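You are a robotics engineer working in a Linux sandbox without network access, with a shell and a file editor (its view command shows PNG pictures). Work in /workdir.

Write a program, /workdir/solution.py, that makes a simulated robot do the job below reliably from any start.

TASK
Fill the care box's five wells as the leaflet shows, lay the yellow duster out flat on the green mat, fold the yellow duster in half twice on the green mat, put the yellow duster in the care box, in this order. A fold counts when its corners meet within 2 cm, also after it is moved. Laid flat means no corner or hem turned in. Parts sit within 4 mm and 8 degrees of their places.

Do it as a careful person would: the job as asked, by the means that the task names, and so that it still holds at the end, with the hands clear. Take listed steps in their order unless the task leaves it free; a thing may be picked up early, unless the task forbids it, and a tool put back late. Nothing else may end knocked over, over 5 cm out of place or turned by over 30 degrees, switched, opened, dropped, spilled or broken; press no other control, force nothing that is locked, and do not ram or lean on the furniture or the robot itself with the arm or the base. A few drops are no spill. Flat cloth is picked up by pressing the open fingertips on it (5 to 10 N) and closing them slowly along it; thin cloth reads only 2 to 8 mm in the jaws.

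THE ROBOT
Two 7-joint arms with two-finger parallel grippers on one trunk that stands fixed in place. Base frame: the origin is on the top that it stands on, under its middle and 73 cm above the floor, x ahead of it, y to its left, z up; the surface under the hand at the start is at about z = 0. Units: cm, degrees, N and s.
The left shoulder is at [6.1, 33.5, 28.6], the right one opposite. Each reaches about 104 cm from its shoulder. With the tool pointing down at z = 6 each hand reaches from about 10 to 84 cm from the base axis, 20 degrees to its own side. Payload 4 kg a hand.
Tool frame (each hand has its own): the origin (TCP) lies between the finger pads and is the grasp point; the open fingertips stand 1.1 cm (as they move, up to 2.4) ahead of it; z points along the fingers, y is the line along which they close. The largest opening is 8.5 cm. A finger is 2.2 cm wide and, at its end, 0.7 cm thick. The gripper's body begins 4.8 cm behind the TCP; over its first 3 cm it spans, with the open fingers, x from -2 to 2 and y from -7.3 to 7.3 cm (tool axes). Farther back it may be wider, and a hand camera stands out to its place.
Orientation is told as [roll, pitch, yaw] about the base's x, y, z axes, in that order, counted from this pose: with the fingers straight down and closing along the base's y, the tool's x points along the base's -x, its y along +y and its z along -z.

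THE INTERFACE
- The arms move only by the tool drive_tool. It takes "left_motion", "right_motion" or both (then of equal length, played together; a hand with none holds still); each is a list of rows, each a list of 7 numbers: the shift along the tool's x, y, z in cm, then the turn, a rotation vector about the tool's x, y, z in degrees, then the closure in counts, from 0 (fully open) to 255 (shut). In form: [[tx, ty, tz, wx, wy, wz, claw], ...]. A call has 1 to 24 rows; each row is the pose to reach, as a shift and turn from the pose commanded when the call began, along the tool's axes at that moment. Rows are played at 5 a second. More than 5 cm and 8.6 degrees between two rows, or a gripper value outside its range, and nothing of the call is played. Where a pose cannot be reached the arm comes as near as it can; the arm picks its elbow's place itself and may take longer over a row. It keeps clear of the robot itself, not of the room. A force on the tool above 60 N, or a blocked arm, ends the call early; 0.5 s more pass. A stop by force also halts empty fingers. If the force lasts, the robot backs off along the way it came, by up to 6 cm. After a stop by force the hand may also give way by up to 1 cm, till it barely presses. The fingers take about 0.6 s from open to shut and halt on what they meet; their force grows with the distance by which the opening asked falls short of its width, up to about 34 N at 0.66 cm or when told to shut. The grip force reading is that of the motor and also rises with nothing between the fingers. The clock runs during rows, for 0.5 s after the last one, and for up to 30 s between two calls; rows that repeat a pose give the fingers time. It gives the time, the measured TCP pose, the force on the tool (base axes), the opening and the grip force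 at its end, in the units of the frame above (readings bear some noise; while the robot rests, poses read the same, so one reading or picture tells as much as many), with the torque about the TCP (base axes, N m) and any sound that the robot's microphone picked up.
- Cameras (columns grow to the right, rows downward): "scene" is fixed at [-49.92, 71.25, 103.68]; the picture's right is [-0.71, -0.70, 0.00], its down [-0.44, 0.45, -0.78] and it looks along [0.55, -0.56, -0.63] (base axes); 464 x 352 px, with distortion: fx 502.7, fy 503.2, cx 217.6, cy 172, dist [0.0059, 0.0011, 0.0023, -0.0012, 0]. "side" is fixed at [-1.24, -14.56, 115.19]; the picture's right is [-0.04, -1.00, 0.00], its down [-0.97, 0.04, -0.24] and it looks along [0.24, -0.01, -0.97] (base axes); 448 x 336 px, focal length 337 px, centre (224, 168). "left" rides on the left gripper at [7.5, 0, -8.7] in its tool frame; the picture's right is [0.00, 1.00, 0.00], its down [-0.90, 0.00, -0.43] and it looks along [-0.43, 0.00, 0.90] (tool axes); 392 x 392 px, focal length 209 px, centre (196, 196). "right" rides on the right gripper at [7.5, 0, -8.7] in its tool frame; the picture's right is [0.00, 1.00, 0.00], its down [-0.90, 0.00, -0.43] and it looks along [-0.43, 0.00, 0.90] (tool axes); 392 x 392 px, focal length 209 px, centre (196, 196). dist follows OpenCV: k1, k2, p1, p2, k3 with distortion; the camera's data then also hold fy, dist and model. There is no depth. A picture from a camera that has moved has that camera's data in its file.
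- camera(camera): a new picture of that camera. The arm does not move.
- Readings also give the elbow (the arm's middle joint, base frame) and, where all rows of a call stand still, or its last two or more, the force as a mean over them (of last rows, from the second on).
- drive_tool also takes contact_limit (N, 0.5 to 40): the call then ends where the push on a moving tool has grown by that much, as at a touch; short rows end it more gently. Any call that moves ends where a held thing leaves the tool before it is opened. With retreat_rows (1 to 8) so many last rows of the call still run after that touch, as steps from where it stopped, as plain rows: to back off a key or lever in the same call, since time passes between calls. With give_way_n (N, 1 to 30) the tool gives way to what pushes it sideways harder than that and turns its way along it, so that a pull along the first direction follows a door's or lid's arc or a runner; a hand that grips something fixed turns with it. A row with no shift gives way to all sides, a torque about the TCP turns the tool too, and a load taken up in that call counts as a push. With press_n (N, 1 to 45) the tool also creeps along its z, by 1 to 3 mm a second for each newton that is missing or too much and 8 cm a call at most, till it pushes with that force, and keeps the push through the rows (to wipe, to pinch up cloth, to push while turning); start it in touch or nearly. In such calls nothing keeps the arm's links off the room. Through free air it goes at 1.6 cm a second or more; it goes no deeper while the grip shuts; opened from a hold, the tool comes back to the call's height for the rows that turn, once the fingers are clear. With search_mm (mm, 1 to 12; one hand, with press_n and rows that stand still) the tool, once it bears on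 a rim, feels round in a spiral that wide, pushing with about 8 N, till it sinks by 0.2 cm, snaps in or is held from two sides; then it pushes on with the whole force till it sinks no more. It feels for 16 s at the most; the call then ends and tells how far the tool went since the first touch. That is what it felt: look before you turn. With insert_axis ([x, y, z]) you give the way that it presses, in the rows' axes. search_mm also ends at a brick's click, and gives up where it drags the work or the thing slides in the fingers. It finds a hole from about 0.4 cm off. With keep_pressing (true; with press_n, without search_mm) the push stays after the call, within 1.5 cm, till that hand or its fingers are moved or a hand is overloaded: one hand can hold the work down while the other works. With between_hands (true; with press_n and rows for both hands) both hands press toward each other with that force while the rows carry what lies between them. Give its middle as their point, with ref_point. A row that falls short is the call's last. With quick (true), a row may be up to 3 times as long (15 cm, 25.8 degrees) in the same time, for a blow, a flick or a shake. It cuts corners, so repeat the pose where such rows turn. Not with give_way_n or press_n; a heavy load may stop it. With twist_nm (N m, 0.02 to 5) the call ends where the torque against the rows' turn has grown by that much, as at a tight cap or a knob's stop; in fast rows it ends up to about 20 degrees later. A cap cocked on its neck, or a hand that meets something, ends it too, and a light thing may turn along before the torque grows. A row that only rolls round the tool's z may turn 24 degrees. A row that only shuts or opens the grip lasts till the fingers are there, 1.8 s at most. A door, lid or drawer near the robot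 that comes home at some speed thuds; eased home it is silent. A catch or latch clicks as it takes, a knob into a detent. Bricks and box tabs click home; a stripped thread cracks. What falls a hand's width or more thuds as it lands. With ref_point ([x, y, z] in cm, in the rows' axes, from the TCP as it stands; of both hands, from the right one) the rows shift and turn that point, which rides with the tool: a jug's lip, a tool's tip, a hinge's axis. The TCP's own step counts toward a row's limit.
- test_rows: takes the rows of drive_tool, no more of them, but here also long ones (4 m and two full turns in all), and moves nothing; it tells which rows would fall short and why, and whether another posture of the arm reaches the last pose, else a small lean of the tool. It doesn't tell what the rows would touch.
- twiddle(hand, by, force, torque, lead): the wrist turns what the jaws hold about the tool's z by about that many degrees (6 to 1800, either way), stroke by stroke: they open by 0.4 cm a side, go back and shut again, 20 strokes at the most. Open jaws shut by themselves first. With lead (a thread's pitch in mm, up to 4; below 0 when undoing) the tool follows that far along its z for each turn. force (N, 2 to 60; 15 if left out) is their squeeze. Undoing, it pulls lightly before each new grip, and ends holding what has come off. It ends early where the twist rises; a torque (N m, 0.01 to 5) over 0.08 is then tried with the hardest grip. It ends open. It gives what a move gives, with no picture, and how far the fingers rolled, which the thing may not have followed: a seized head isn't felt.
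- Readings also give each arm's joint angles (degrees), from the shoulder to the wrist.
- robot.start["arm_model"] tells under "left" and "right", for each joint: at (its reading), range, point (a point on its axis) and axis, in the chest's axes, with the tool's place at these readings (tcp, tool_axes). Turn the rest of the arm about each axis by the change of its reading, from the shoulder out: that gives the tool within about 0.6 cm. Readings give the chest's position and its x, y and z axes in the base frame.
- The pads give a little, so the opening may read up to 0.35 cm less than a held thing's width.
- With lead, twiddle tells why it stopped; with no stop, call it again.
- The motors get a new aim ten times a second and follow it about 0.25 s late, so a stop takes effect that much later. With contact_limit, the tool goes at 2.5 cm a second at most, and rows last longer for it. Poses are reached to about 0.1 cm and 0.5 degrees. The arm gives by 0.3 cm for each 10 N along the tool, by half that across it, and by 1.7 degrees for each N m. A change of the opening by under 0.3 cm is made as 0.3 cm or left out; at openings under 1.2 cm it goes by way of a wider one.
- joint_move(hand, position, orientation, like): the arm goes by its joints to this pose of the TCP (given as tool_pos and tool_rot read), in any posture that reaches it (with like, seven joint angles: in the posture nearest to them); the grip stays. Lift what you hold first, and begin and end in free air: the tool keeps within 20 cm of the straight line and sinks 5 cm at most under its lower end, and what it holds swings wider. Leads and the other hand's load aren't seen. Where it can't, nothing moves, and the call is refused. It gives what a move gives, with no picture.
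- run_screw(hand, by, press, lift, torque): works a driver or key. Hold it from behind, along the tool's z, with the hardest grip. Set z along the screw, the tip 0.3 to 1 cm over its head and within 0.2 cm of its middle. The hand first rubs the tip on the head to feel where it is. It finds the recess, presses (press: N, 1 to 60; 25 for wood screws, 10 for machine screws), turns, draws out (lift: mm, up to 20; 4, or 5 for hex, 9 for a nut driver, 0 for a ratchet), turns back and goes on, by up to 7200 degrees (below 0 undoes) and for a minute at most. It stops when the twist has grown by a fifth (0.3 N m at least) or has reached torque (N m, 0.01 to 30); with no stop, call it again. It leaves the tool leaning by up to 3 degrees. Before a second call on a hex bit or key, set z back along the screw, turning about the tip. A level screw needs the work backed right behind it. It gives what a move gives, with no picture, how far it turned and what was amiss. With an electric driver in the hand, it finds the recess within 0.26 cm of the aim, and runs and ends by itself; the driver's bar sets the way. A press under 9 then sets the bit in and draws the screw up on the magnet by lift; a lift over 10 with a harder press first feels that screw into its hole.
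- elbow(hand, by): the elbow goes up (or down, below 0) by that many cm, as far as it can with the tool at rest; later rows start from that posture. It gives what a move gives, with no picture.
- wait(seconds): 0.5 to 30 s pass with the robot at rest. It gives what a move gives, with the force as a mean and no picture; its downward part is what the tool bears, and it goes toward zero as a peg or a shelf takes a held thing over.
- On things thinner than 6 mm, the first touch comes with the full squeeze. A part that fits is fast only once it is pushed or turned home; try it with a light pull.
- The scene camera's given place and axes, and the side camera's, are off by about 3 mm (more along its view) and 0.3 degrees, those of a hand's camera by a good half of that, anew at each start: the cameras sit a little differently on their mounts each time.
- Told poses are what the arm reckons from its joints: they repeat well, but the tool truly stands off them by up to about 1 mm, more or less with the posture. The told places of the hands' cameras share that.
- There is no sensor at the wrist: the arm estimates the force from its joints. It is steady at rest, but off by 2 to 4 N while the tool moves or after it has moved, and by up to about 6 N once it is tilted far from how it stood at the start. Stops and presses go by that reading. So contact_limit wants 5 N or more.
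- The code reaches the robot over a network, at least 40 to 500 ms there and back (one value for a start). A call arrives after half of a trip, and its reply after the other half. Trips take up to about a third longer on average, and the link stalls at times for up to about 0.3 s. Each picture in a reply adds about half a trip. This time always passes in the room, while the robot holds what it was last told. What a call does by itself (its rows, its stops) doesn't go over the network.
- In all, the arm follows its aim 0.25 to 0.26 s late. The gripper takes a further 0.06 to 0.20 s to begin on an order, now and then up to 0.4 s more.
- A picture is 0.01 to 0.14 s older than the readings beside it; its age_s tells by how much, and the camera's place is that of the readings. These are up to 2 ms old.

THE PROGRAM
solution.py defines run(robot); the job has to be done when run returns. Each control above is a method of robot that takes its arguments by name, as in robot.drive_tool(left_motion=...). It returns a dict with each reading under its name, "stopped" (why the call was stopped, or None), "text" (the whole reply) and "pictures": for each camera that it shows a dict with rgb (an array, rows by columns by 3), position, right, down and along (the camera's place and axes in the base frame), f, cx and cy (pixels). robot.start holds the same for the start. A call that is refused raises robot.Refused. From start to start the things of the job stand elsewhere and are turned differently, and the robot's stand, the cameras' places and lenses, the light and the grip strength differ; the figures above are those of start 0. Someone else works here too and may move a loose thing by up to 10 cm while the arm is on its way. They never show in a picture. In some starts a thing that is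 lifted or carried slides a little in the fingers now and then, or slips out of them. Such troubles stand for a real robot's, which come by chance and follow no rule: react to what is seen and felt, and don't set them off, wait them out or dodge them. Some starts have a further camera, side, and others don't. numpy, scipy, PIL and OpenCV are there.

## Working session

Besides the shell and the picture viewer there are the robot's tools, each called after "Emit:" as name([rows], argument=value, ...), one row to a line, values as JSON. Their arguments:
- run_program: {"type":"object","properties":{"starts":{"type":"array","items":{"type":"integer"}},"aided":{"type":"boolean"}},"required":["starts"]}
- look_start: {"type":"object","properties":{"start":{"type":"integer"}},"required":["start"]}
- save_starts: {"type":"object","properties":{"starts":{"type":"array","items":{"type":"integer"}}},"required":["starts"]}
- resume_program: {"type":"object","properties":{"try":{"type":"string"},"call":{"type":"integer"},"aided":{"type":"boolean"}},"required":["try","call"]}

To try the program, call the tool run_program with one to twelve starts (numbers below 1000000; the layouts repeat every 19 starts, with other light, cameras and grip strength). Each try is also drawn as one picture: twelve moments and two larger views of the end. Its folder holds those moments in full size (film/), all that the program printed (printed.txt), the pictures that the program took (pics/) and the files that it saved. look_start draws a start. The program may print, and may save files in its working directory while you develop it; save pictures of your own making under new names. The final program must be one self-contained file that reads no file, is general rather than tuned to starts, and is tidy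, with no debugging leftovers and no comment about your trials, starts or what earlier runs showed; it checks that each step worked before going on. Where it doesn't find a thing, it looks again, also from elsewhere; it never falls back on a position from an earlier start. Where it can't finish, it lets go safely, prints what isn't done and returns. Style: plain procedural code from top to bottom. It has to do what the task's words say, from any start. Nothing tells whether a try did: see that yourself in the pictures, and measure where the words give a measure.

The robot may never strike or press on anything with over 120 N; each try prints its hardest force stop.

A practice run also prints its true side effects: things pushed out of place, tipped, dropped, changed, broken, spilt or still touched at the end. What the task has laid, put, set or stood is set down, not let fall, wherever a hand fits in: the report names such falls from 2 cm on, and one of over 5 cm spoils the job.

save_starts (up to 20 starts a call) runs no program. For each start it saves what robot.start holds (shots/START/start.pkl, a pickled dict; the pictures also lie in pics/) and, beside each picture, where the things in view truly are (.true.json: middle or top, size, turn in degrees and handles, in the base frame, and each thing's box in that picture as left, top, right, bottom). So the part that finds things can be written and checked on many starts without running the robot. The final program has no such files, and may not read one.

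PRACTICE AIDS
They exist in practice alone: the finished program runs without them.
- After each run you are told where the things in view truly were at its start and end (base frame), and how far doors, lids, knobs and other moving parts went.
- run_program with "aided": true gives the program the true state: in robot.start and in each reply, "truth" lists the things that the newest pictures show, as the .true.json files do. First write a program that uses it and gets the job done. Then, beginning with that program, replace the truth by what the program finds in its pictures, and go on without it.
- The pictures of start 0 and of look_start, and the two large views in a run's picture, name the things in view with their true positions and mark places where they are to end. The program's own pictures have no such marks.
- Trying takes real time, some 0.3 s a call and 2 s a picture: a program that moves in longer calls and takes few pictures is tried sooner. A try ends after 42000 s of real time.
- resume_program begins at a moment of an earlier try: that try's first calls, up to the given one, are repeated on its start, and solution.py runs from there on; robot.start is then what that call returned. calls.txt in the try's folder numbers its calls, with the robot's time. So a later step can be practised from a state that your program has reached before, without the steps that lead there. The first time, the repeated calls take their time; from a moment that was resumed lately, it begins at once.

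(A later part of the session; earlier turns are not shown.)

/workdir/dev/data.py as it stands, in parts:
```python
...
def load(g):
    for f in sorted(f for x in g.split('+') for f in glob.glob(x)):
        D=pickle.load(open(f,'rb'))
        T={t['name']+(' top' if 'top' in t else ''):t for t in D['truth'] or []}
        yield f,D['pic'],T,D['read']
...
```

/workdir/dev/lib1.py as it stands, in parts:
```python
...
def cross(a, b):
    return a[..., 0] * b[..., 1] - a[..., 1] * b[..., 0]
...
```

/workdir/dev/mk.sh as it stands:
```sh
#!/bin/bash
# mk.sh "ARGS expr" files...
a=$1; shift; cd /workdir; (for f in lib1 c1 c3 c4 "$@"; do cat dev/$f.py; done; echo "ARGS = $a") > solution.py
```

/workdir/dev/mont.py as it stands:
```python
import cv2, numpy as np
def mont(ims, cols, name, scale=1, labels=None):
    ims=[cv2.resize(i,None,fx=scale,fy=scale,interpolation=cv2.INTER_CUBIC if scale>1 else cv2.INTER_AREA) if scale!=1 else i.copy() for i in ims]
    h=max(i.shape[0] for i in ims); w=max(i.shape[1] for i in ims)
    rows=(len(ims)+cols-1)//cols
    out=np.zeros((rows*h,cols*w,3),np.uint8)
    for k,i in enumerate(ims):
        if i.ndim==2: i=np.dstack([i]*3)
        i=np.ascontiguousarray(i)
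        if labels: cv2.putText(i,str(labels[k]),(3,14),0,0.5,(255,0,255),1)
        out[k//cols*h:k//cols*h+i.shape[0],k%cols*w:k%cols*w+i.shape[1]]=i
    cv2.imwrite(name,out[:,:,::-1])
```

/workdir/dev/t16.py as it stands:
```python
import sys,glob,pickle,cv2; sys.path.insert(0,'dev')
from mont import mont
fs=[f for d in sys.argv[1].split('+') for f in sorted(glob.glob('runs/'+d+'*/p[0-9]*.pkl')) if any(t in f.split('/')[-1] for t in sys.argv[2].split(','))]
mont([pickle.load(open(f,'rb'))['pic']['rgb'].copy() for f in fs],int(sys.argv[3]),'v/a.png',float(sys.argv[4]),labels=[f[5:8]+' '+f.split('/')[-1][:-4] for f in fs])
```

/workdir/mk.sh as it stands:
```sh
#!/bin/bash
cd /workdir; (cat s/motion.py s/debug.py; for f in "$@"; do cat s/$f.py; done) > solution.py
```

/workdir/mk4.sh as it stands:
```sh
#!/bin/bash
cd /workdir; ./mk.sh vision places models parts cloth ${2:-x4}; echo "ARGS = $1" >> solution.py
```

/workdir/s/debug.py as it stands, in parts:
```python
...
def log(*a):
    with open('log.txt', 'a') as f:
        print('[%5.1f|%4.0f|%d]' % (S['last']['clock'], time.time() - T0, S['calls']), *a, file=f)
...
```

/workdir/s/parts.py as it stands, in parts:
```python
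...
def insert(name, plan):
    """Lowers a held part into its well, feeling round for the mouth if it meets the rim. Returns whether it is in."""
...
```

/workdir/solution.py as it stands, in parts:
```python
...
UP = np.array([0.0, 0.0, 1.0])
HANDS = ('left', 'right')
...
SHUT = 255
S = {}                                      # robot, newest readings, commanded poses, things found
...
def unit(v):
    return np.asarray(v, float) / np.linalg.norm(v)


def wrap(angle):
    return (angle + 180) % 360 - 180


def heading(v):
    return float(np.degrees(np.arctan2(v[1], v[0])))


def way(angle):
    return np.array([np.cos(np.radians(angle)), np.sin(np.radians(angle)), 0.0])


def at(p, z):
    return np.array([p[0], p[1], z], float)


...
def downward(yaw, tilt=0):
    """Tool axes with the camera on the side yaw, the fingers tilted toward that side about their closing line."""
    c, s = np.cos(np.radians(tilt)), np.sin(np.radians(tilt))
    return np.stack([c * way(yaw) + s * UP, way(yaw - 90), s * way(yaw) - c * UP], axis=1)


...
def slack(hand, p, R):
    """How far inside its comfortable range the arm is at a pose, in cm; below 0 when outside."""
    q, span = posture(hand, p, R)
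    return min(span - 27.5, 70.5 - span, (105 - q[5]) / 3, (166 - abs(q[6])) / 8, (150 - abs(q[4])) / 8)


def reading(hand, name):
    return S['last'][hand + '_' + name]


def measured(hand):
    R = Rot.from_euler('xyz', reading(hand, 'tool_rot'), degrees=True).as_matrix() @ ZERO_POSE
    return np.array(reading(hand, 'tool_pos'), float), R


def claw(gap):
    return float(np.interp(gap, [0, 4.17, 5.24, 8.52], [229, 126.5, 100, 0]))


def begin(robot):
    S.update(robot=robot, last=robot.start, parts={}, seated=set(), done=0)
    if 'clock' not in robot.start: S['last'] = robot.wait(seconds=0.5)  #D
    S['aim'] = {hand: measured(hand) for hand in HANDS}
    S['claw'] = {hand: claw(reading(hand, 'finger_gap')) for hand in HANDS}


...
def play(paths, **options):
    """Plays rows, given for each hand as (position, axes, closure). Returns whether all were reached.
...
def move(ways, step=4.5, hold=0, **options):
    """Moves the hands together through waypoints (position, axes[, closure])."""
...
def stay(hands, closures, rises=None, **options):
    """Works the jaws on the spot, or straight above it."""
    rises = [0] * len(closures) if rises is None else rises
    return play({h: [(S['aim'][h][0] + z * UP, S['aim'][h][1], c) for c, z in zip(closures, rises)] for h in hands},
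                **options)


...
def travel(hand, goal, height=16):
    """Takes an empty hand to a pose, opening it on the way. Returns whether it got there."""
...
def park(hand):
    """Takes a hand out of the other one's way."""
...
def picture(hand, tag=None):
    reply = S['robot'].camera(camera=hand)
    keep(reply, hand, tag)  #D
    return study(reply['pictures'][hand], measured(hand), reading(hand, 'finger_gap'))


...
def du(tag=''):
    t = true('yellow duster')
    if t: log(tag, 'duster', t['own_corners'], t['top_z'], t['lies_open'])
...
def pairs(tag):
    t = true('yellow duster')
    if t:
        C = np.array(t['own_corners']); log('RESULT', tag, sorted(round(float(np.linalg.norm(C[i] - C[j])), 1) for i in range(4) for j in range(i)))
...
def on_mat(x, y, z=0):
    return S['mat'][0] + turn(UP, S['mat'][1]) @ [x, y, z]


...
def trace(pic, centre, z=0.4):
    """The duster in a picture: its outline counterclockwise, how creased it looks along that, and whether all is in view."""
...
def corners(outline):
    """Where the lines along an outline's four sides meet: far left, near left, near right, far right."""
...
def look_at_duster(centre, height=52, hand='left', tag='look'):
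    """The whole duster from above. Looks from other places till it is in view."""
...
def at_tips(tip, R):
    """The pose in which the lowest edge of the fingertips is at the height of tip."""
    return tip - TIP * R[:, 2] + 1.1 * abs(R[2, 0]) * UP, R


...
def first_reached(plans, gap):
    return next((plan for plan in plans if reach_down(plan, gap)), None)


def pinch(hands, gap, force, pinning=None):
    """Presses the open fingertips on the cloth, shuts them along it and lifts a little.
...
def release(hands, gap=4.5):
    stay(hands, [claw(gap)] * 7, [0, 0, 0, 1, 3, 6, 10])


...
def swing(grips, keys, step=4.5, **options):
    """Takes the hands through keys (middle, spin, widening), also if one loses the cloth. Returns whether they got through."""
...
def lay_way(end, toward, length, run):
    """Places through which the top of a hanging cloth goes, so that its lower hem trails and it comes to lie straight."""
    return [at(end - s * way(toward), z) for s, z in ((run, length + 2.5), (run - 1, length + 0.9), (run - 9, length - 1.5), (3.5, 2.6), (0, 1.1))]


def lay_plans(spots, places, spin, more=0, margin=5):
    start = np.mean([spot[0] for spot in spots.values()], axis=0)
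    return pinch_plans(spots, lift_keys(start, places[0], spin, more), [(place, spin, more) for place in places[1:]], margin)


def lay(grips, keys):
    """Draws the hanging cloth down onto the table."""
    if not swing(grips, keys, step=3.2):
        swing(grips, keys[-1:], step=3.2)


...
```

View /workdir/v/a.png

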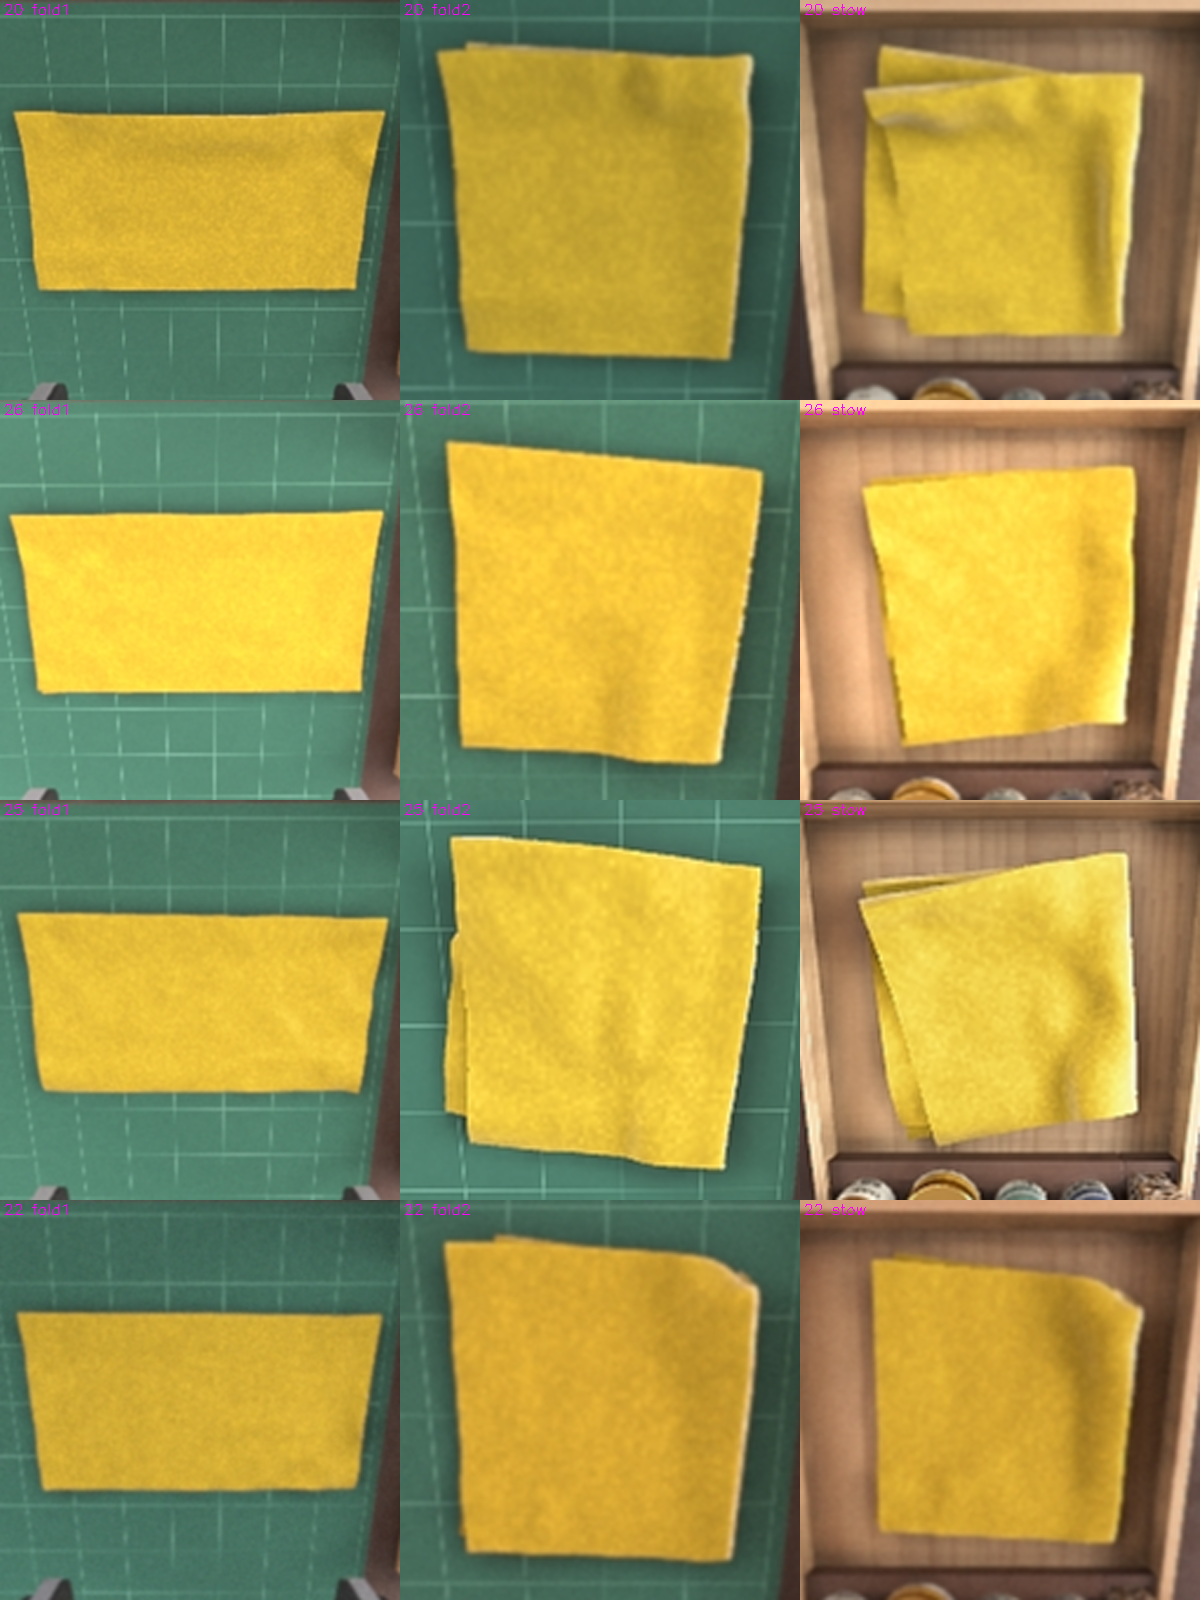

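```bash
cd /workdir; cat > dev/t20.py <<'E'
import re,sys,glob,numpy as np
np.set_printoptions(precision=1,suppress=True,linewidth=220)
for d in sorted(glob.glob(sys.argv[1])):
    L=open(d+'/log.txt').read().split('\n'); blk={}; pin=[]
    for i,l in enumerate(L):
        m=re.search(r'\] (\w+) duster (\[\[.*\]\]) ([\d.]+) ([\d.]+)',l)
        if m:
            if m[1]=='fold1': blk={}; pin=[]
            blk[m[1]]=np.array(eval(m[2]))
        m=re.search(r'pinched (\[.*?\]) (\[.*?\])',l)
        if m: pin.append(m[2])
        if 'RESULT fold2' in l and 'ridge' in blk:
            a,b,h=blk['fold1'],blk['ridge'],blk['hang']
            o=np.lexsort((a[:,2],a[:,1]>a[:,1].mean()))
            print(d[-2:],'x',a[o,0]-a[:,0].mean(),'z',a[o,2],'dy',(b-a)[o,1],'dx',(b-a)[o,0],'hang x',h[o,0]-a[:,0].mean(),''.join(pin))
E
python dev/t20.py 'runs/032_*'
```

```text
19 x [ 2.6 -0.9 -0.6 -1. ] z [0.3 0.5 0.3 0.4] dy [ 0.4  2.8 -1.3 -1.8] dx [ 1.3 -0.6  1.   0.4] hang x [16.4 -0.7  7.3 -0.1] [0.18, 0.22][0.22][0.22]
19 x [ 0.4 -0.2  0.  -0.1] z [0.6 0.7 0.3 1. ] dy [ 1.5  1.8 -1.5 -1.8] dx [ 0.  -0.1  0.   0.3] hang x [ 5.5 -0.5  4.6 -0.5] [0.48, 0.22][0.22][0.22]
19 x [ 0.  -0.1 -0.4  0.4] z [0.6 1.5 1.3 1.8] dy [ 2.5  3.3 -1.8 -2.2] dx [-0.1  0.1 -0.7 -0.8] hang x [ 4.4 -0.2  5.9  0.1] [0.41, 0.18][0.22][0.3]
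19 x [-0.2 -0.5 -0.1  0.9] z [0.6 0.7 0.3 0.4] dy [ 2.2  2.4 -1.4 -0.8] dx [-0.3 -0.4  1.   1.3] hang x [6.7 1.  0.9 8.3] [0.22, 0.18][0.3]
20 x [ 0.4 -0.2  0.1 -0.3] z [0.4 0.6 0.3 0.4] dy [ 1.5  1.6 -1.8 -1.8] dx [0.2 0.2 0.5 0.5] hang x [ 1.4  0.1  0.5 -0.3] [0.4, 0.48]
21 x [-0.6  0.1 -0.4  1. ] z [0.7 0.8 1.1 1.4] dy [ 1.7  0.1 -2.  -2. ] dx [0.3 1.1 0.2 0.2] hang x [ 0.4  5.5 -0.9  6.6] [0.43, 0.23][0.2][0.23]
21 x [ 0.2 -0.2  0.  -0. ] z [0.3 0.3 0.3 0.4] dy [ 1.8  1.8 -1.8 -1.8] dx [-0.2  0.   0.2  0.3] hang x [0.  1.9 0.5 0.5] [0.2, 0.59]
21 x [ 0.3 -0.5  0.2 -0.1] z [0.3 0.7 0.3 0.4] dy [ 1.5  1.9 -0.5 -1.8] dx [0.2 0.1 1.6 0.5] hang x [ 4.4  0.9  5.4 -0.2] [0.49, 0.2][0.2][0.2]
21 x [ 2.  -0.7 -1.  -0.5] z [0.3 0.8 0.3 0.3] dy [ 1.7  4.7 -2.7 -0.2] dx [ 0.1 -0.8 -0.7  1.8] hang x [ 7.3 -0.5 -1.1  8.2] [0.49, 0.16][0.2][0.2]
22 x [-1.6  1.4  0.2 -0.1] z [0.3 0.3 0.4 0.8] dy [ 1.1  1.5 -1.6 -2.1] dx [0.9 1.4 1.1 0.7] hang x [17.9  5.5 10.   0.2] [0.26, 0.26][0.32]
22 x [ 0.3 -0.2  0.1 -0.3] z [0.3 0.4 0.5 0.9] dy [ 1.8  1.8 -1.7 -1.8] dx [0.1 0.2 0.2 0.2] hang x [ 1.3  0.3  0.6 -0.3] [0.29, 0.45]
23 x [-0.   0.3 -1.8  1.6] z [0.5 0.5 0.8 0.9] dy [ 2.4  0.7 -3.3 -0.9] dx [-0.9  0.9 -0.4  0.8] hang x [ 2.1 12.  -0.7  9.3] [0.2, 0.15][0.85]
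23 x [-0.1  0.2 -0.1 -0.2] z [0.4 0.8 0.3 1.3] dy [ 0.4  2.  -0.7 -1.6] dx [1.3 0.  1.9 1.3] hang x [ 5.8  1.   5.  -0.4] [0.45, 0.25][0.25][0.25]
23 x [ 1.1 -0.  -0.4 -0.8] z [0.3 0.3 0.3 1. ] dy [ 2.5  2.8 -1.1 -2.5] dx [-0.8 -0.2  1.3  0. ] hang x [ 1.4  0.5  1.8 -0.6] [0.25, 0.2][0.25][0.28]
23 x [ 0.1 -0.5  0.   0.4] z [0.3 0.4 0.5 1.7] dy [ 1.5  1.8 -2.7 -2.7] dx [ 0.  -0.1 -0.8 -0.5] hang x [1.  0.5 0.2 0.5] [0.25, 0.35]
24 x [-0.4 -0.1  0.8 -0.3] z [0.5 0.6 1.7 1.7] dy [ 1.4  1.3 -0.5 -1.9] dx [0.4 0.5 1.  0.6] hang x [ 0.8  8.3  7.7 -0.4] [0.25, 0.2][0.25][0.25]
24 x [-0.1 -0.1 -0.1  0.3] z [0.3 1.5 0.3 1.7] dy [ 1.4  1.7 -2.  -1.7] dx [0.3 0.2 0.2 0.7] hang x [ 0.4  1.4 -0.3 -0.2] [0.53, 0.28][0.4]
25 x [ 0.1 -0.2  0.3 -0.1] z [0.5 0.7 0.3 0.5] dy [ 1.1  1.9 -0.5 -1.6] dx [ 0.6 -0.1  1.3  0.6] hang x [ 8.6  0.2 10.2 -0. ] [0.35, 0.28][0.25][0.25]
25 x [ 0.2 -0.5  0.5 -0.1] z [0.6 0.9 0.3 0.3] dy [ 1.4  1.6 -1.8 -1.8] dx [0.  0.1 0.1 0.1] hang x [ 2.9  1.1  2.  -0. ] [0.4, 0.33]
26 x [ 0.2 -0.1  0.  -0.2] z [0.6 0.8 0.6 0.6] dy [ 1.9  1.9 -1.6 -1.9] dx [ 0.  -0.1 -0.1  0.1] hang x [ 0.1  0.1 -1.  -1. ] [0.44, 0.32]
30 x [-0.1  0.2  0.  -0.3] z [0.3 0.3 0.3 0.4] dy [ 1.7  0.4 -0.7 -2.3] dx [ 0.6  1.5 -0.3 -1.4] hang x [-2.1 16.2  8.3 -4.6] [0.16, 0.26][0.26][0.26]
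30 x [-0.   0.3  0.1 -0.4] z [0.3 0.4 0.8 1. ] dy [ 2.7  2.4 -2.4 -2.6] dx [-0.5 -0.7  1.   0.3] hang x [-2.3 -3.3 -2.7 -4.5] [0.19, 0.19][0.26][0.29]
```

```bash
cd /workdir; cat > s/x5.py <<'E'


def setup(robot, mat):
    begin(robot)
    S.update(mat=(at(mat, 0), 0.0), box=(at(mat, 0) + [1.5, -37, 0], 0.0), parts={}, trail=0)


def side_view(hand, target, yaw, tag, tilt=-40, z=5.5, back=0):
    pose = at(target + back * way(yaw), z), downward(yaw, tilt)
    log('side', tag, slack(hand, *pose))
    if travel(hand, pose):
        stay([hand], [0, 0])
        picture(hand, tag)


def fold_x(outline, gap, force, shift=0.45, near_in=2.0, far_in=2.3, more=0.2, run=28):
    far_left, near_left, near_right, far_right = corners(outline)
    far, near = (far_left + far_right) / 2, (near_left + near_right) / 2
    inward = unit(near - far)
    left, right = at(far + far_in * inward + shift * way(90), 0.55), at(near - near_in * inward + shift * way(90), 0.55)
    closing = heading(left - right) - 90
    places = lay_way(on_mat(4.6, -14), -90, 14.4, run)
    spots = {'left': (left, closing, 5), 'right': (right, closing, 5)}
    plan = first_reached((plan for margin in (6, 9) for plan in lay_plans(spots, places, wrap(-90 - closing), more, margin)), gap)
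    pinch(HANDS, gap, force)
    du('ridge')
    swing(plan['grips'], plan['lift'], step=3.2, hold=1)
    du('hang')
    lay(plan['grips'], plan['lay'])
    du('laid')
    release(HANDS, 5)
    shape = look_at_duster(on_mat(4.6, -8, 0.7), 28, 'right', tag='fold2'); pairs('fold2')
    return shape


def look_round(shape):
    far_left, near_left, near_right, far_right = corners(shape['outline'])
    side_view('right', near_right, 180, 'crease_end', back=1)
    side_view('right', near_left, 180, 'corner', back=1)
    side_view('right', (near_right + far_right) / 2, -110, 'crease', tilt=-30, z=7)


def run(robot):
    setup(robot, [39.4, 33.5])
    shape = trace(picture('left', 'start'), on_mat(4.6, -3)); du('start')
    exec(ARGS)
    print(''.join(l.split(']', 1)[1] for l in open('log.txt') if 'LAG' not in l and 'free' not in l and 'area' not in l).replace('duster', '').replace(', ', ' '))
E
./mk4.sh '"look_round(fold_x(shape[\"outline\"], 3, 18))"' x5; tail -1 solution.py
```

```text
ARGS = "look_round(fold_x(shape[\"outline\"], 3, 18))"
```

Emit:
resume_program(try="025_start10", call=82, aided=true)

```text
start 10: the program ran to its end; ended at 276 s after 52 calls; force stops 0; side effects: none; picture: runs/033_start10/film.png
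truly, at the start (base frame, cm): oak oil bottle middle [21.7, -25.6, 5.3], turned 153.0 degrees; beeswax jar middle [1.4, 11.4, 2.4], turned 41.0 degrees; green touch-up pot middle [10.1, 10.2, 2.8], turned 60.0 degrees; blue touch-up pot middle [6.2, -9.4, 2.8], turned -155.0 degrees; cork block middle [17.7, 5.9, 3.5], turned 155.0 degrees; yellow duster middle [37.9, 67.2, 1.8], its own corners [[43.8, 71.5, 0.1], [37.8, 66.5, 0.3], [25.7, 63.7, 0.1], [36.2, 77.9, -0.3]], 31% lying open; green mat top [39.5, 33.5, 0.2], turned -90.0 degrees; care box top [44.1, -3.5, 0.8], turned -90.0 degrees; care box middle [41.0, -3.5, 1.8], turned -90.0 degrees; care leaflet middle [65.4, -9.0, 13.3], turned -90.0 degrees
truly, at the end (base frame, cm): oak oil bottle middle [21.7, -25.6, 5.3], turned 153.0 degrees; beeswax jar middle [1.4, 11.4, 2.4], turned 41.0 degrees; green touch-up pot middle [10.1, 10.2, 2.8], turned 60.0 degrees; blue touch-up pot middle [6.2, -9.4, 2.8], turned -155.0 degrees; cork block middle [17.7, 5.9, 3.5], turned 155.0 degrees; yellow duster middle [46.4, 28.9, 1.2], its own corners [[51.1, 41.7, 0.3], [37.7, 33.8, 0.8], [36.0, 33.5, 0.3], [47.5, 29.3, 0.3]], 34% lying open; green mat top [39.5, 33.5, 0.2], turned -90.0 degrees; care box top [44.1, -3.5, 0.8], turned -90.0 degrees; care box middle [41.0, -3.5, 1.8], turned -90.0 degrees; care leaflet middle [65.4, -9.0, 13.3], turned -90.0 degrees
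robot's body; short by 0.6 cm and 33.0 degrees; another posture of the arm reaches the last pose)
 TEST right hand would fall short: row 5 6 7 8 9 10 (row 5: the arm would meet the other arm; short by 0.6 cm and 5.0 degrees; another posture of the arm reaches the last pose)
 TEST right hand would fall short: row 9 10 (row 9: the arm would meet the robot's body; short by 1.0 cm and 33.0 degrees; another posture of the arm reaches the last pose)
 side corner 4.281985089020949
 TEST right hand would fall short: row 10 (row 10: the arm would meet the other arm; short by 5.4 cm and 0.0 degrees; no clear posture reaches the last pose from here; it does with the tool turned by [0.0 
 TEST right hand would fall short: row 8 9 10 (row 8: the arm would meet the other arm; short by 3.5 cm and 0.0 degrees; no clear posture reaches the last pose from here; it does with the tool turned by [
 TEST right hand would fall short: row 5 10 (row 5: the arm would meet the other arm; short by 0.7 cm and 0.0 degrees; no clear posture reaches the last pose from here; it does with the tool turned by [0.0
 TEST right hand would fall short: row 6 7 8 9 10 (row 6: the arm would meet the other arm; short by 2.9 cm and 0.0 degrees; no clear posture reaches the last pose from here; it does with the tool turne
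 TEST right hand would fall short: row 4 5 6 7 8 9 10 (row 4: the arm would meet the other arm; short by 2.6 cm and 0.0 degrees; no clear posture reaches the last pose from here; it does with the tool
 REFUSED right [35.13 32.57 26.  ] it found no way there; nothing moved
 side crease 5.220280432341671
 TEST right hand would fall short: row 6 7 8 9 (row 6: joint 7 at its end (1 is at the shoulder); short by 0.5 cm and 62.0 degrees; another posture of the arm reaches the last pose)
 TEST right hand would fall short: row 6 7 8 (row 6: joint 7 at its end (1 is at the shoulder); short by 0.5 cm and 59.0 degrees; another posture of the arm reaches the last pose)
 TEST right hand would fall short: row 6 7 8 9 (row 6: joint 7 at its end (1 is at the shoulder); short by 0.6 cm and 69.0 degrees; another posture of the arm reaches the last pose)
 TEST right hand would fall short: row 4 5 6 (row 4: the arm would meet the other arm; short by 1.2 cm and 8.0 degrees; another posture of the arm reaches the last pose)
 TEST right hand would fall short: row 6 7 8 9 (row 6: joint 7 at its end (1 is at the shoulder); short by 0.7 cm and 79.0 degrees; another posture of the arm reaches the last pose)
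```

```bash
cd /workdir; grep -v TEST runs/033_start10/log.txt | cut -c1-170; python dev/t16.py 033 start,fold2,crease,corner 2 1.5
```

```text
[191.7|1844|1] start duster [[36.8, 46.1, 0.3], [36.3, 46.5, 0.3], [35.9, 14.9, 1.0], [36.5, 14.8, 0.3]] 1.8 0.51
[191.7|1844|1] GRIPS [49.56 30.88  0.55] [38.04 31.08  0.85] cost 49 spin 1 (-1, 0) (179, -16)
[212.3|2052|7] LAG right [38.11 31.47  5.25] [-0.36 -0.36 -0.97]
[212.3|2052|7] pinched [0.55, 0.68] [0.16, 0.2] gap 3.0 F 18
[212.3|2052|7] ridge duster [[37.6, 45.6, 0.3], [36.9, 45.1, 0.3], [34.8, 17.6, 0.9], [36.2, 16.2, 0.3]] 3.2 0.46
[215.5|2104|8] hang duster [[44.7, 47.2, 0.3], [37.7, 49.0, 2.6], [37.6, 47.9, 2.4], [46.8, 34.6, 0.3]] 18.6 0.17
[218.4|2148|9] laid duster [[50.6, 41.0, 0.3], [38.4, 33.8, 0.7], [36.3, 33.6, 0.3], [47.6, 29.2, 0.3]] 3.3 0.31
[232.9|2228|15] LOOK AGAIN [44.  25.5  0.7] True True
[238.4|2247|20] fold2 duster [[51.1, 41.7, 0.3], [37.7, 33.8, 0.8], [36.0, 33.5, 0.3], [47.5, 29.3, 0.3]] 3.4 0.34
[238.4|2247|20] area 332 sides, cuts [13.7 18.3 22.4 29.1] [0.8 0.2 8.  2.4]
[238.4|2247|20] RESULT fold2 [1.8, 10.8, 12.2, 12.9, 15.6, 17.2]
[238.4|2247|20] side crease_end 9.708171507729446
[253.1|2314|32] side corner 4.281985089020949
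[256.9|2331|39] REFUSED right [35.13 32.57 26.  ] it found no way there; nothing moved
[256.9|2331|39] side crease 5.220280432341671
```

View /workdir/v/a.png

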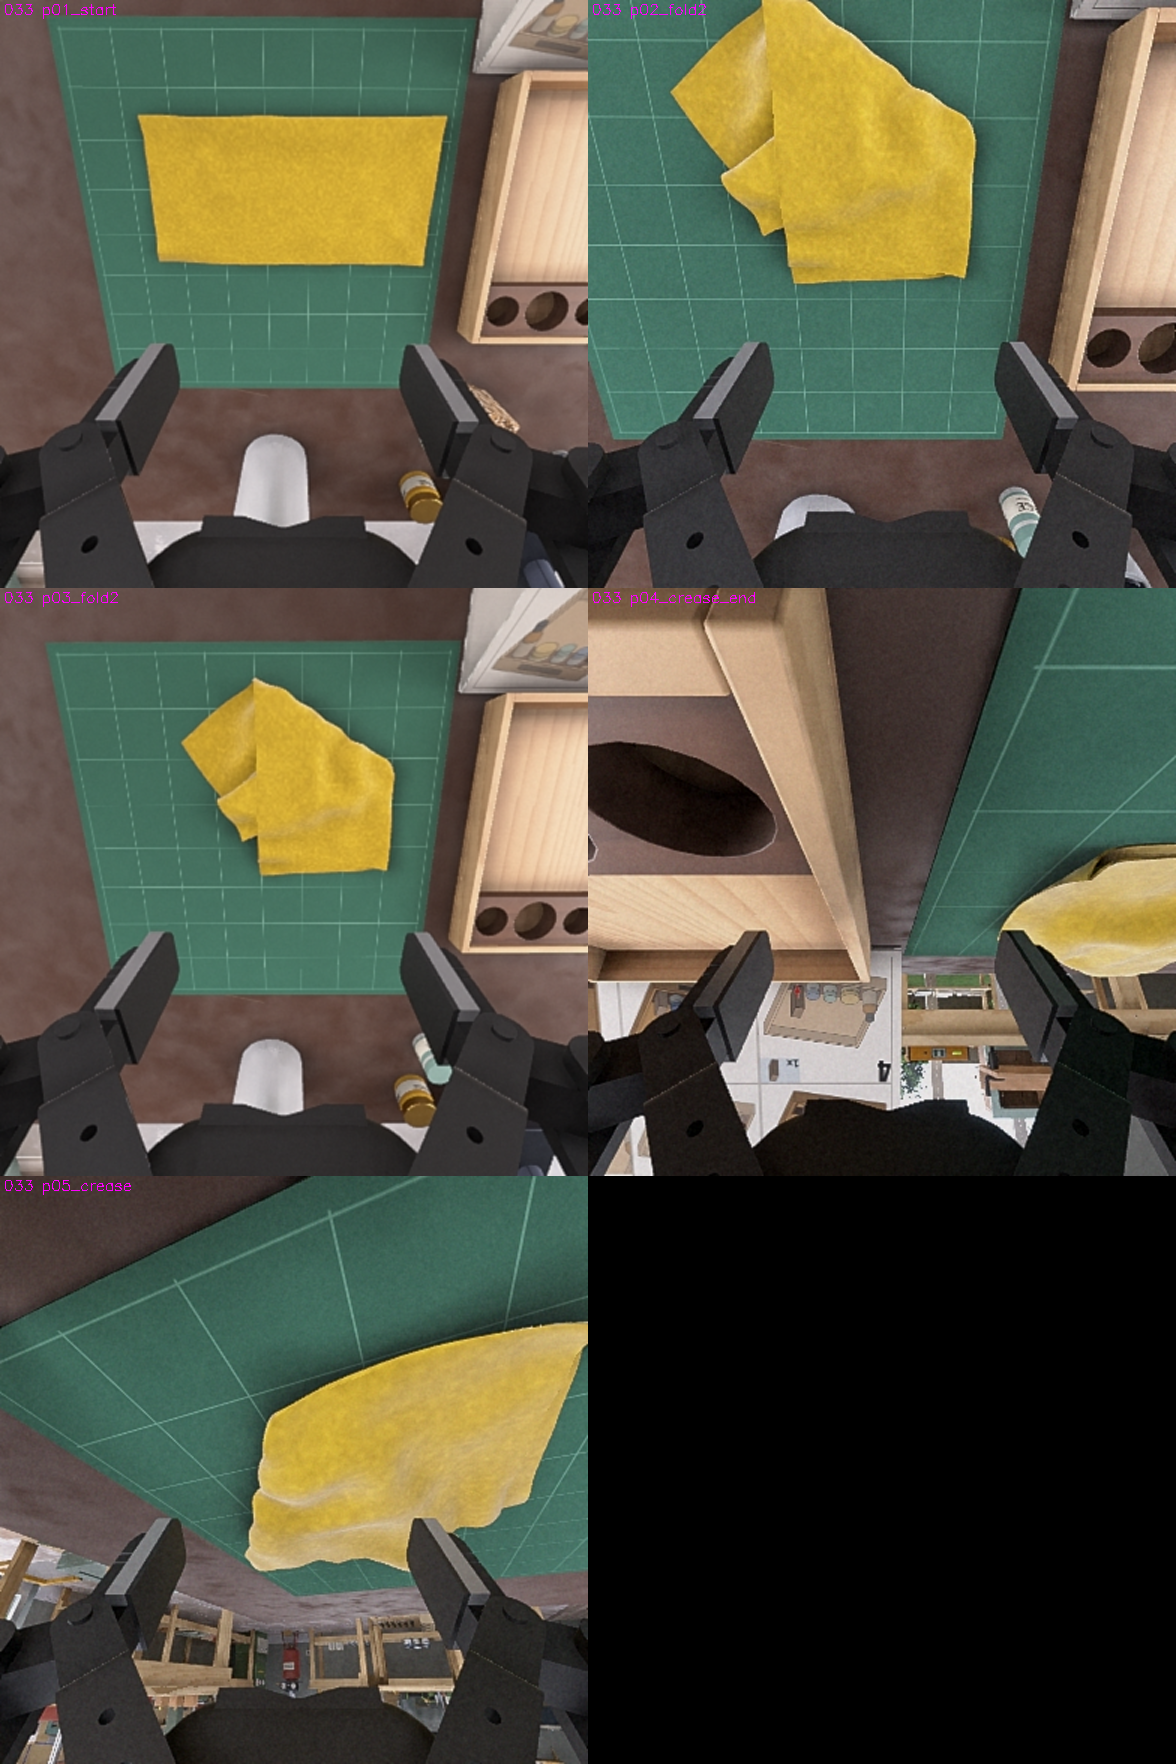

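```bash
cd /workdir; cat > s/x6.py <<'E'


def setup(robot, mat):
    begin(robot)
    S.update(mat=(at(mat, 0), 0.0), box=(at(mat, 0) + [1.5, -37, 0], 0.0), parts={}, trail=0)


def gaps_(h='right'):
    return reading(h, 'finger_gap')


def trial(outline, y, gap, force, inset=2.0, tilt=-12, pics=True, end=0, tag='t'):
    far_left, near_left, near_right, far_right = corners(outline)
    along = unit(near_left - near_right)
    place = at((near_left + near_right) / 2 + y * along + inset * np.cross(along, UP), 0.55)
    p, R = at_tips(place, downward(heading(along) + 90, tilt))
    h = 'right'
    if np.linalg.norm(S['aim'][h][1] - R) > 0.5:
        travel(h, (p + 5 * UP, R))
    move({h: [(p + 3 * UP, R, claw(gap))]}, hold=2); move({h: [(p + 0.3 * UP, R)]}, step=2.5)
    seen = []
    def snap(k):
        seen.append((gaps_(), round(reading(h, 'tool_pos')[2] - p[2] + 0.55, 2), reading(h, 'grip_force')))
        if pics: picture(h, '%s_%s' % (tag, k))
    stay([h], [claw(gap)] * 3 + [claw(g) for g in np.linspace(gap, 1.6, 4)[1:]], press_n=force, keep_pressing=True); snap('half')
    stay([h], [claw(g) for g in (1.1, 0.6)] + [SHUT if not end else claw(end)] * 2, press_n=force, keep_pressing=True); snap('shut')
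    c = S['claw'][h]; q = measured(h)[0]
    play({h: [(q + 0.1 * UP, R, c)] * 3}); snap('off')
    play({h: [(q + z * UP, R, c) for z in (0.7, 1.4, 2.2, 3, 3)]}); snap('up')
    log('TRIAL', y, gap, force, seen); du('up')
    move({h: [(p, R)]}, step=1)
    stay([h], [c] + [claw(g) for g in np.linspace(1.3, gap, 4)], press_n=4)
    stay([h], [claw(gap)] * 2, [1.5, 3])


def run(robot):
    setup(robot, [39.4, 33.5])
    o = trace(picture('left', 'start'), on_mat(4.6, -3))['outline']; du('start')
    park('left')
    exec(open_args)
    print(''.join(l.split(']', 1)[1] for l in open('log.txt') if 'TRIAL' in l))
E
cat > mk6.sh <<'E'
#!/bin/bash
cd /workdir; ./mk.sh vision places models parts cloth ${2:-x6}; printf 'open_args = """%s"""\n' "$1" >> solution.py
E
chmod +x mk6.sh; ./mk6.sh "trial(o,0.4,3,18,tag='a'); trial(o,-8,4.6,7,tag='b'); trial(o,8,4.6,18,tag='c')"; tail -2 solution.py
```

```text
    print(''.join(l.split(']', 1)[1] for l in open('log.txt') if 'TRIAL' in l))
open_args = """trial(o,0.4,3,18,tag='a'); trial(o,-8,4.6,7,tag='b'); trial(o,8,4.6,18,tag='c')"""
```

Emit:
resume_program(try="025_start10", call=82, aided=true)

```text
start 10: the program ran to its end; ended at 264 s after 45 calls; force stops 0; side effects: none; picture: runs/034_start10/film.png
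truly, at the start (base frame, cm): oak oil bottle middle [21.7, -25.6, 5.3], turned 153.0 degrees; beeswax jar middle [1.4, 11.4, 2.4], turned 41.0 degrees; green touch-up pot middle [10.1, 10.2, 2.8], turned 60.0 degrees; blue touch-up pot middle [6.2, -9.4, 2.8], turned -155.0 degrees; cork block middle [17.7, 5.9, 3.5], turned 155.0 degrees; yellow duster middle [37.9, 67.2, 1.8], its own corners [[43.8, 71.5, 0.1], [37.8, 66.5, 0.3], [25.7, 63.7, 0.1], [36.2, 77.9, -0.3]], 31% lying open; green mat top [39.5, 33.5, 0.2], turned -90.0 degrees; care box top [44.1, -3.5, 0.8], turned -90.0 degrees; care box middle [41.0, -3.5, 1.8], turned -90.0 degrees; care leaflet middle [65.4, -9.0, 13.3], turned -90.0 degrees
truly, at the end (base frame, cm): oak oil bottle middle [21.7, -25.6, 5.3], turned 153.0 degrees; beeswax jar middle [1.4, 11.4, 2.4], turned 41.0 degrees; green touch-up pot middle [10.1, 10.2, 2.8], turned 60.0 degrees; blue touch-up pot middle [6.2, -9.4, 2.8], turned -155.0 degrees; cork block middle [17.7, 5.9, 3.5], turned 155.0 degrees; yellow duster middle [42.4, 30.8, 0.6], its own corners [[36.2, 46.3, 0.3], [35.5, 46.3, 0.3], [32.8, 18.1, 0.8], [34.0, 16.8, 0.3]], 49% lying open; green mat top [39.5, 33.5, 0.2], turned -90.0 degrees; care box top [44.1, -3.5, 0.8], turned -90.0 degrees; care box middle [41.0, -3.5, 1.8], turned -90.0 degrees
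 TRIAL 0.4 3 18 [(2.28, np.float64(0.45), 3.4), (0.55, np.float64(0.47), 2.5), (0.2, np.float64(0.48), 21.9), (0.2, np.float64(2.77), 21.7)]
 TRIAL -8 4.6 7 [(1.99, np.float64(0.46), 0.7), (0.48, np.float64(0.44), 3.1), (0.48, np.float64(0.45), 2.5), (0.43, np.float64(3.38), 2.3)]
 TRIAL 8 4.6 18 [(2.11, np.float64(0.64), 0.2), (0.6, np.float64(0.48), 5.1), (0.0, np.float64(0.47), 18.5), (0.0, np.float64(0.47), 17.9)]
```

```bash
cd /workdir; cat > dev/t21.py <<'E'
import sys,glob,pickle,cv2; sys.path.insert(0,'dev')
from mont import mont
fs=[f for f in sorted(glob.glob('runs/'+sys.argv[1]+'*/p[0-9]*.pkl')) if 'start.pkl' not in f]
ims=[cv2.resize(pickle.load(open(f,'rb'))['pic']['rgb'][175:275,126:266],None,fx=2.6,fy=2.6,interpolation=cv2.INTER_CUBIC)[::-1,::-1].copy() for f in fs]
mont(ims,int(sys.argv[2]),'v/a.png',1,labels=[f.split('/')[-1][:-4] for f in fs])
E
python dev/t21.py 034 4; grep "up duster" runs/034*/log.txt
```

```text
[216.4| 288|16] up duster [[35.9, 45.1, 0.3], [35.1, 45.0, 0.3], [33.9, 17.3, 0.9], [35.1, 16.6, 0.3]] 3.7 0.48
[237.6| 573|29] up duster [[36.1, 45.9, 0.3], [35.3, 46.0, 0.3], [33.5, 20.2, 4.3], [33.9, 19.4, 0.6]] 5.0 0.47
[259.0| 751|42] up duster [[36.5, 46.3, 0.3], [35.8, 46.3, 0.4], [32.8, 18.1, 0.8], [34.0, 16.9, 0.3]] 1.8 0.49
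```

View /workdir/v/a.png

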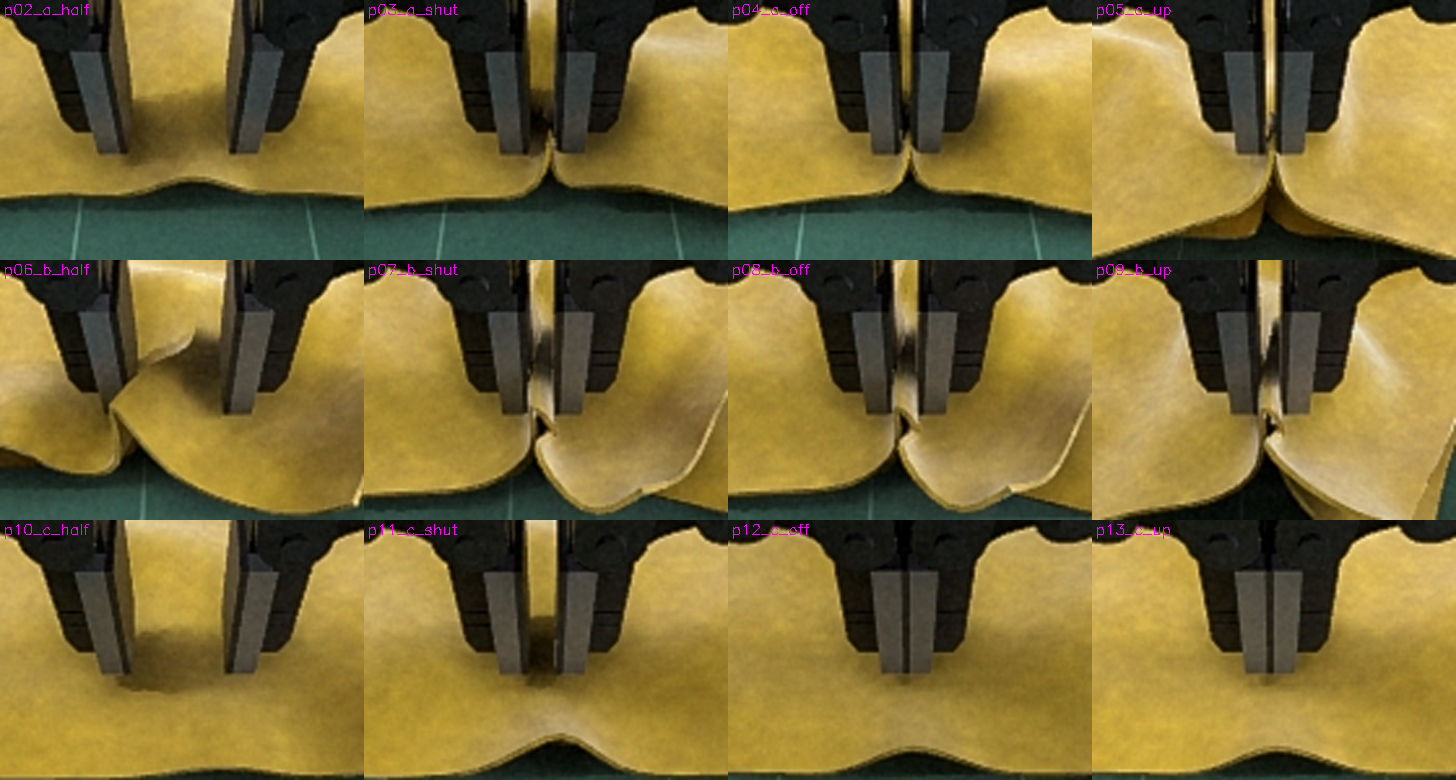

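```bash
cd /workdir; cat > s/x5.py <<'E'


def setup(robot, mat):
    begin(robot)
    S.update(mat=(at(mat, 0), 0.0), box=(at(mat, 0) + [1.5, -37, 0], 0.0), parts={}, trail=0)


def fold_x(outline, gap, force, shift=0.45, near_in=1.7, far_in=2.0, more=0.2, run=28, end=1.1):
    far_left, near_left, near_right, far_right = corners(outline)
    far, near = (far_left + far_right) / 2, (near_left + near_right) / 2
    inward = unit(near - far)
    left, right = at(far + far_in * inward + shift * way(90), 0.55), at(near - near_in * inward + shift * way(90), 0.55)
    closing = heading(left - right) - 90
    places = lay_way(on_mat(4.6, -14), -90, 15.3 - gap / 3.2, run)
    places[-1][2] = end
    spots = {'left': (left, closing, 5), 'right': (right, closing, 5)}
    plan = first_reached((plan for margin in (6, 9) for plan in lay_plans(spots, places, wrap(-90 - closing), more, margin)), gap)
    pinch(HANDS, gap, force)
    du('ridge'); picture('right', 'ridge_r'); picture('left', 'ridge_l')
    swing(plan['grips'], plan['lift'], step=3.2, hold=1)
    du('hang')
    lay(plan['grips'], plan['lay'])
    du('laid'); picture('right', 'laid_r'); picture('left', 'laid_l')
    return plan


def look_round():
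    stay(HANDS, [claw(4)] * 5, [0, 0, 0, 1, 3])
    du('free'); picture('right', 'free_r'); picture('left', 'free_l'); pairs('fold2')
    p, R = S['aim']['right']
    move({'left': [(S['aim']['left'][0] + [0, 22, 8], S['aim']['left'][1])], 'right': [(p + [-2, 14, 0], R, 0)]}, hold=2)
    picture('right', 'corner')


def run(robot):
    setup(robot, [39.4, 33.5])
    o = trace(picture('left', 'start'), on_mat(4.6, -3))['outline']; du('start')
    exec(open_args)
    print(''.join(l.split(']', 1)[1] for l in open('log.txt') if 'LAG' not in l and 'TEST' not in l and 'area' not in l).replace('duster', '').replace(', ', ' '))
E
./mk6.sh "fold_x(o,4.4,6); look_round()" x5
```

```text
(no output)
```

Emit:
resume_program(try="025_start10", call=82, aided=true)

```text
start 10: the program ran to its end; ended at 228 s after 18 calls; force stops 0; side effects: none; picture: runs/035_start10/film.png
truly, at the start (base frame, cm): oak oil bottle middle [21.7, -25.6, 5.3], turned 153.0 degrees; beeswax jar middle [1.4, 11.4, 2.4], turned 41.0 degrees; green touch-up pot middle [10.1, 10.2, 2.8], turned 60.0 degrees; blue touch-up pot middle [6.2, -9.4, 2.8], turned -155.0 degrees; cork block middle [17.7, 5.9, 3.5], turned 155.0 degrees; yellow duster middle [37.9, 67.2, 1.8], its own corners [[43.8, 71.5, 0.1], [37.8, 66.5, 0.3], [25.7, 63.7, 0.1], [36.2, 77.9, -0.3]], 31% lying open; green mat top [39.5, 33.5, 0.2], turned -90.0 degrees; care box top [44.1, -3.5, 0.8], turned -90.0 degrees; care box middle [41.0, -3.5, 1.8], turned -90.0 degrees; care leaflet middle [65.4, -9.0, 13.3], turned -90.0 degrees
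truly, at the end (base frame, cm): oak oil bottle middle [21.7, -25.6, 5.3], turned 153.0 degrees; beeswax jar middle [1.4, 11.4, 2.4], turned 41.0 degrees; green touch-up pot middle [10.1, 10.2, 2.8], turned 60.0 degrees; blue touch-up pot middle [6.2, -9.4, 2.8], turned -155.0 degrees; cork block middle [17.7, 5.9, 3.5], turned 155.0 degrees; yellow duster middle [46.8, 26.8, 0.8], its own corners [[50.3, 37.9, 0.3], [37.4, 33.7, 0.4], [37.1, 33.1, 0.3], [48.4, 33.7, 0.3]], 31% lying open; green mat top [39.5, 33.5, 0.2], turned -90.0 degrees; care box top [44.1, -3.5, 0.8], turned -90.0 degrees; care box middle [41.0, -3.5, 1.8], turned -90.0 degrees
 start  [[36.8 46.1 0.3] [36.3 46.5 0.3] [35.9 14.9 1.0] [36.5 14.8 0.3]] 1.8 0.51
 GRIPS [49.9  30.81  0.55] [37.74 31.09  0.85] cost 51 spin 1 (-1 0) (179 -16)
 pinched [0.6 0.53] [0.55 0.24] gap 4.4 F 6
 ridge  [[37.8 45.8 0.3] [36.9 45.2 0.3] [35.8 17.3 0.8] [37.1 16.1 0.3]] 4.1 0.46
 hang  [[44.2 44.5 0.3] [35.9 49.5 3.1] [36.7 47.6 2.5] [44.7 40.9 0.3]] 18.1 0.12
 laid  [[50.0 37.8 0.3] [37.4 33.8 0.4] [37.1 33.1 0.3] [48.4 33.9 0.3]] 4.2 0.29
 free  [[50.3 37.9 0.3] [37.4 33.7 0.4] [37.1 33.1 0.3] [48.4 33.7 0.3]] 4.3 0.31
 RESULT fold2 [0.7 4.6 11.0 11.3 13.6 14.0]
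```

```bash
cd /workdir; cat > dev/t21.py <<'E'
import sys,glob,pickle,cv2; sys.path.insert(0,'dev')
from mont import mont
fs=[f for d in sys.argv[1].split('+') for f in sorted(glob.glob('runs/'+d+'*/p[0-9]*.pkl'),key=lambda s:(s.split('/')[1],int(s.split('/')[-1][1:].split('_')[0]))) if any(t in f.split('/')[-1] for t in sys.argv[2].split(','))]
s=float(sys.argv[4]) if len(sys.argv)>4 else 1.6
ims=[cv2.resize(pickle.load(open(f,'rb'))['pic']['rgb'][120:280,76:316],None,fx=s,fy=s,interpolation=cv2.INTER_CUBIC)[::-1,::-1].copy() for f in fs]
mont(ims,int(sys.argv[3]),'v/a.png',1,labels=[f.split('/')[1][9:]+' '+f.split('/')[-1][:-4] for f in fs])
E
python dev/t21.py 035 ridge,laid,free,corner 4
```

```text
(no output)
```

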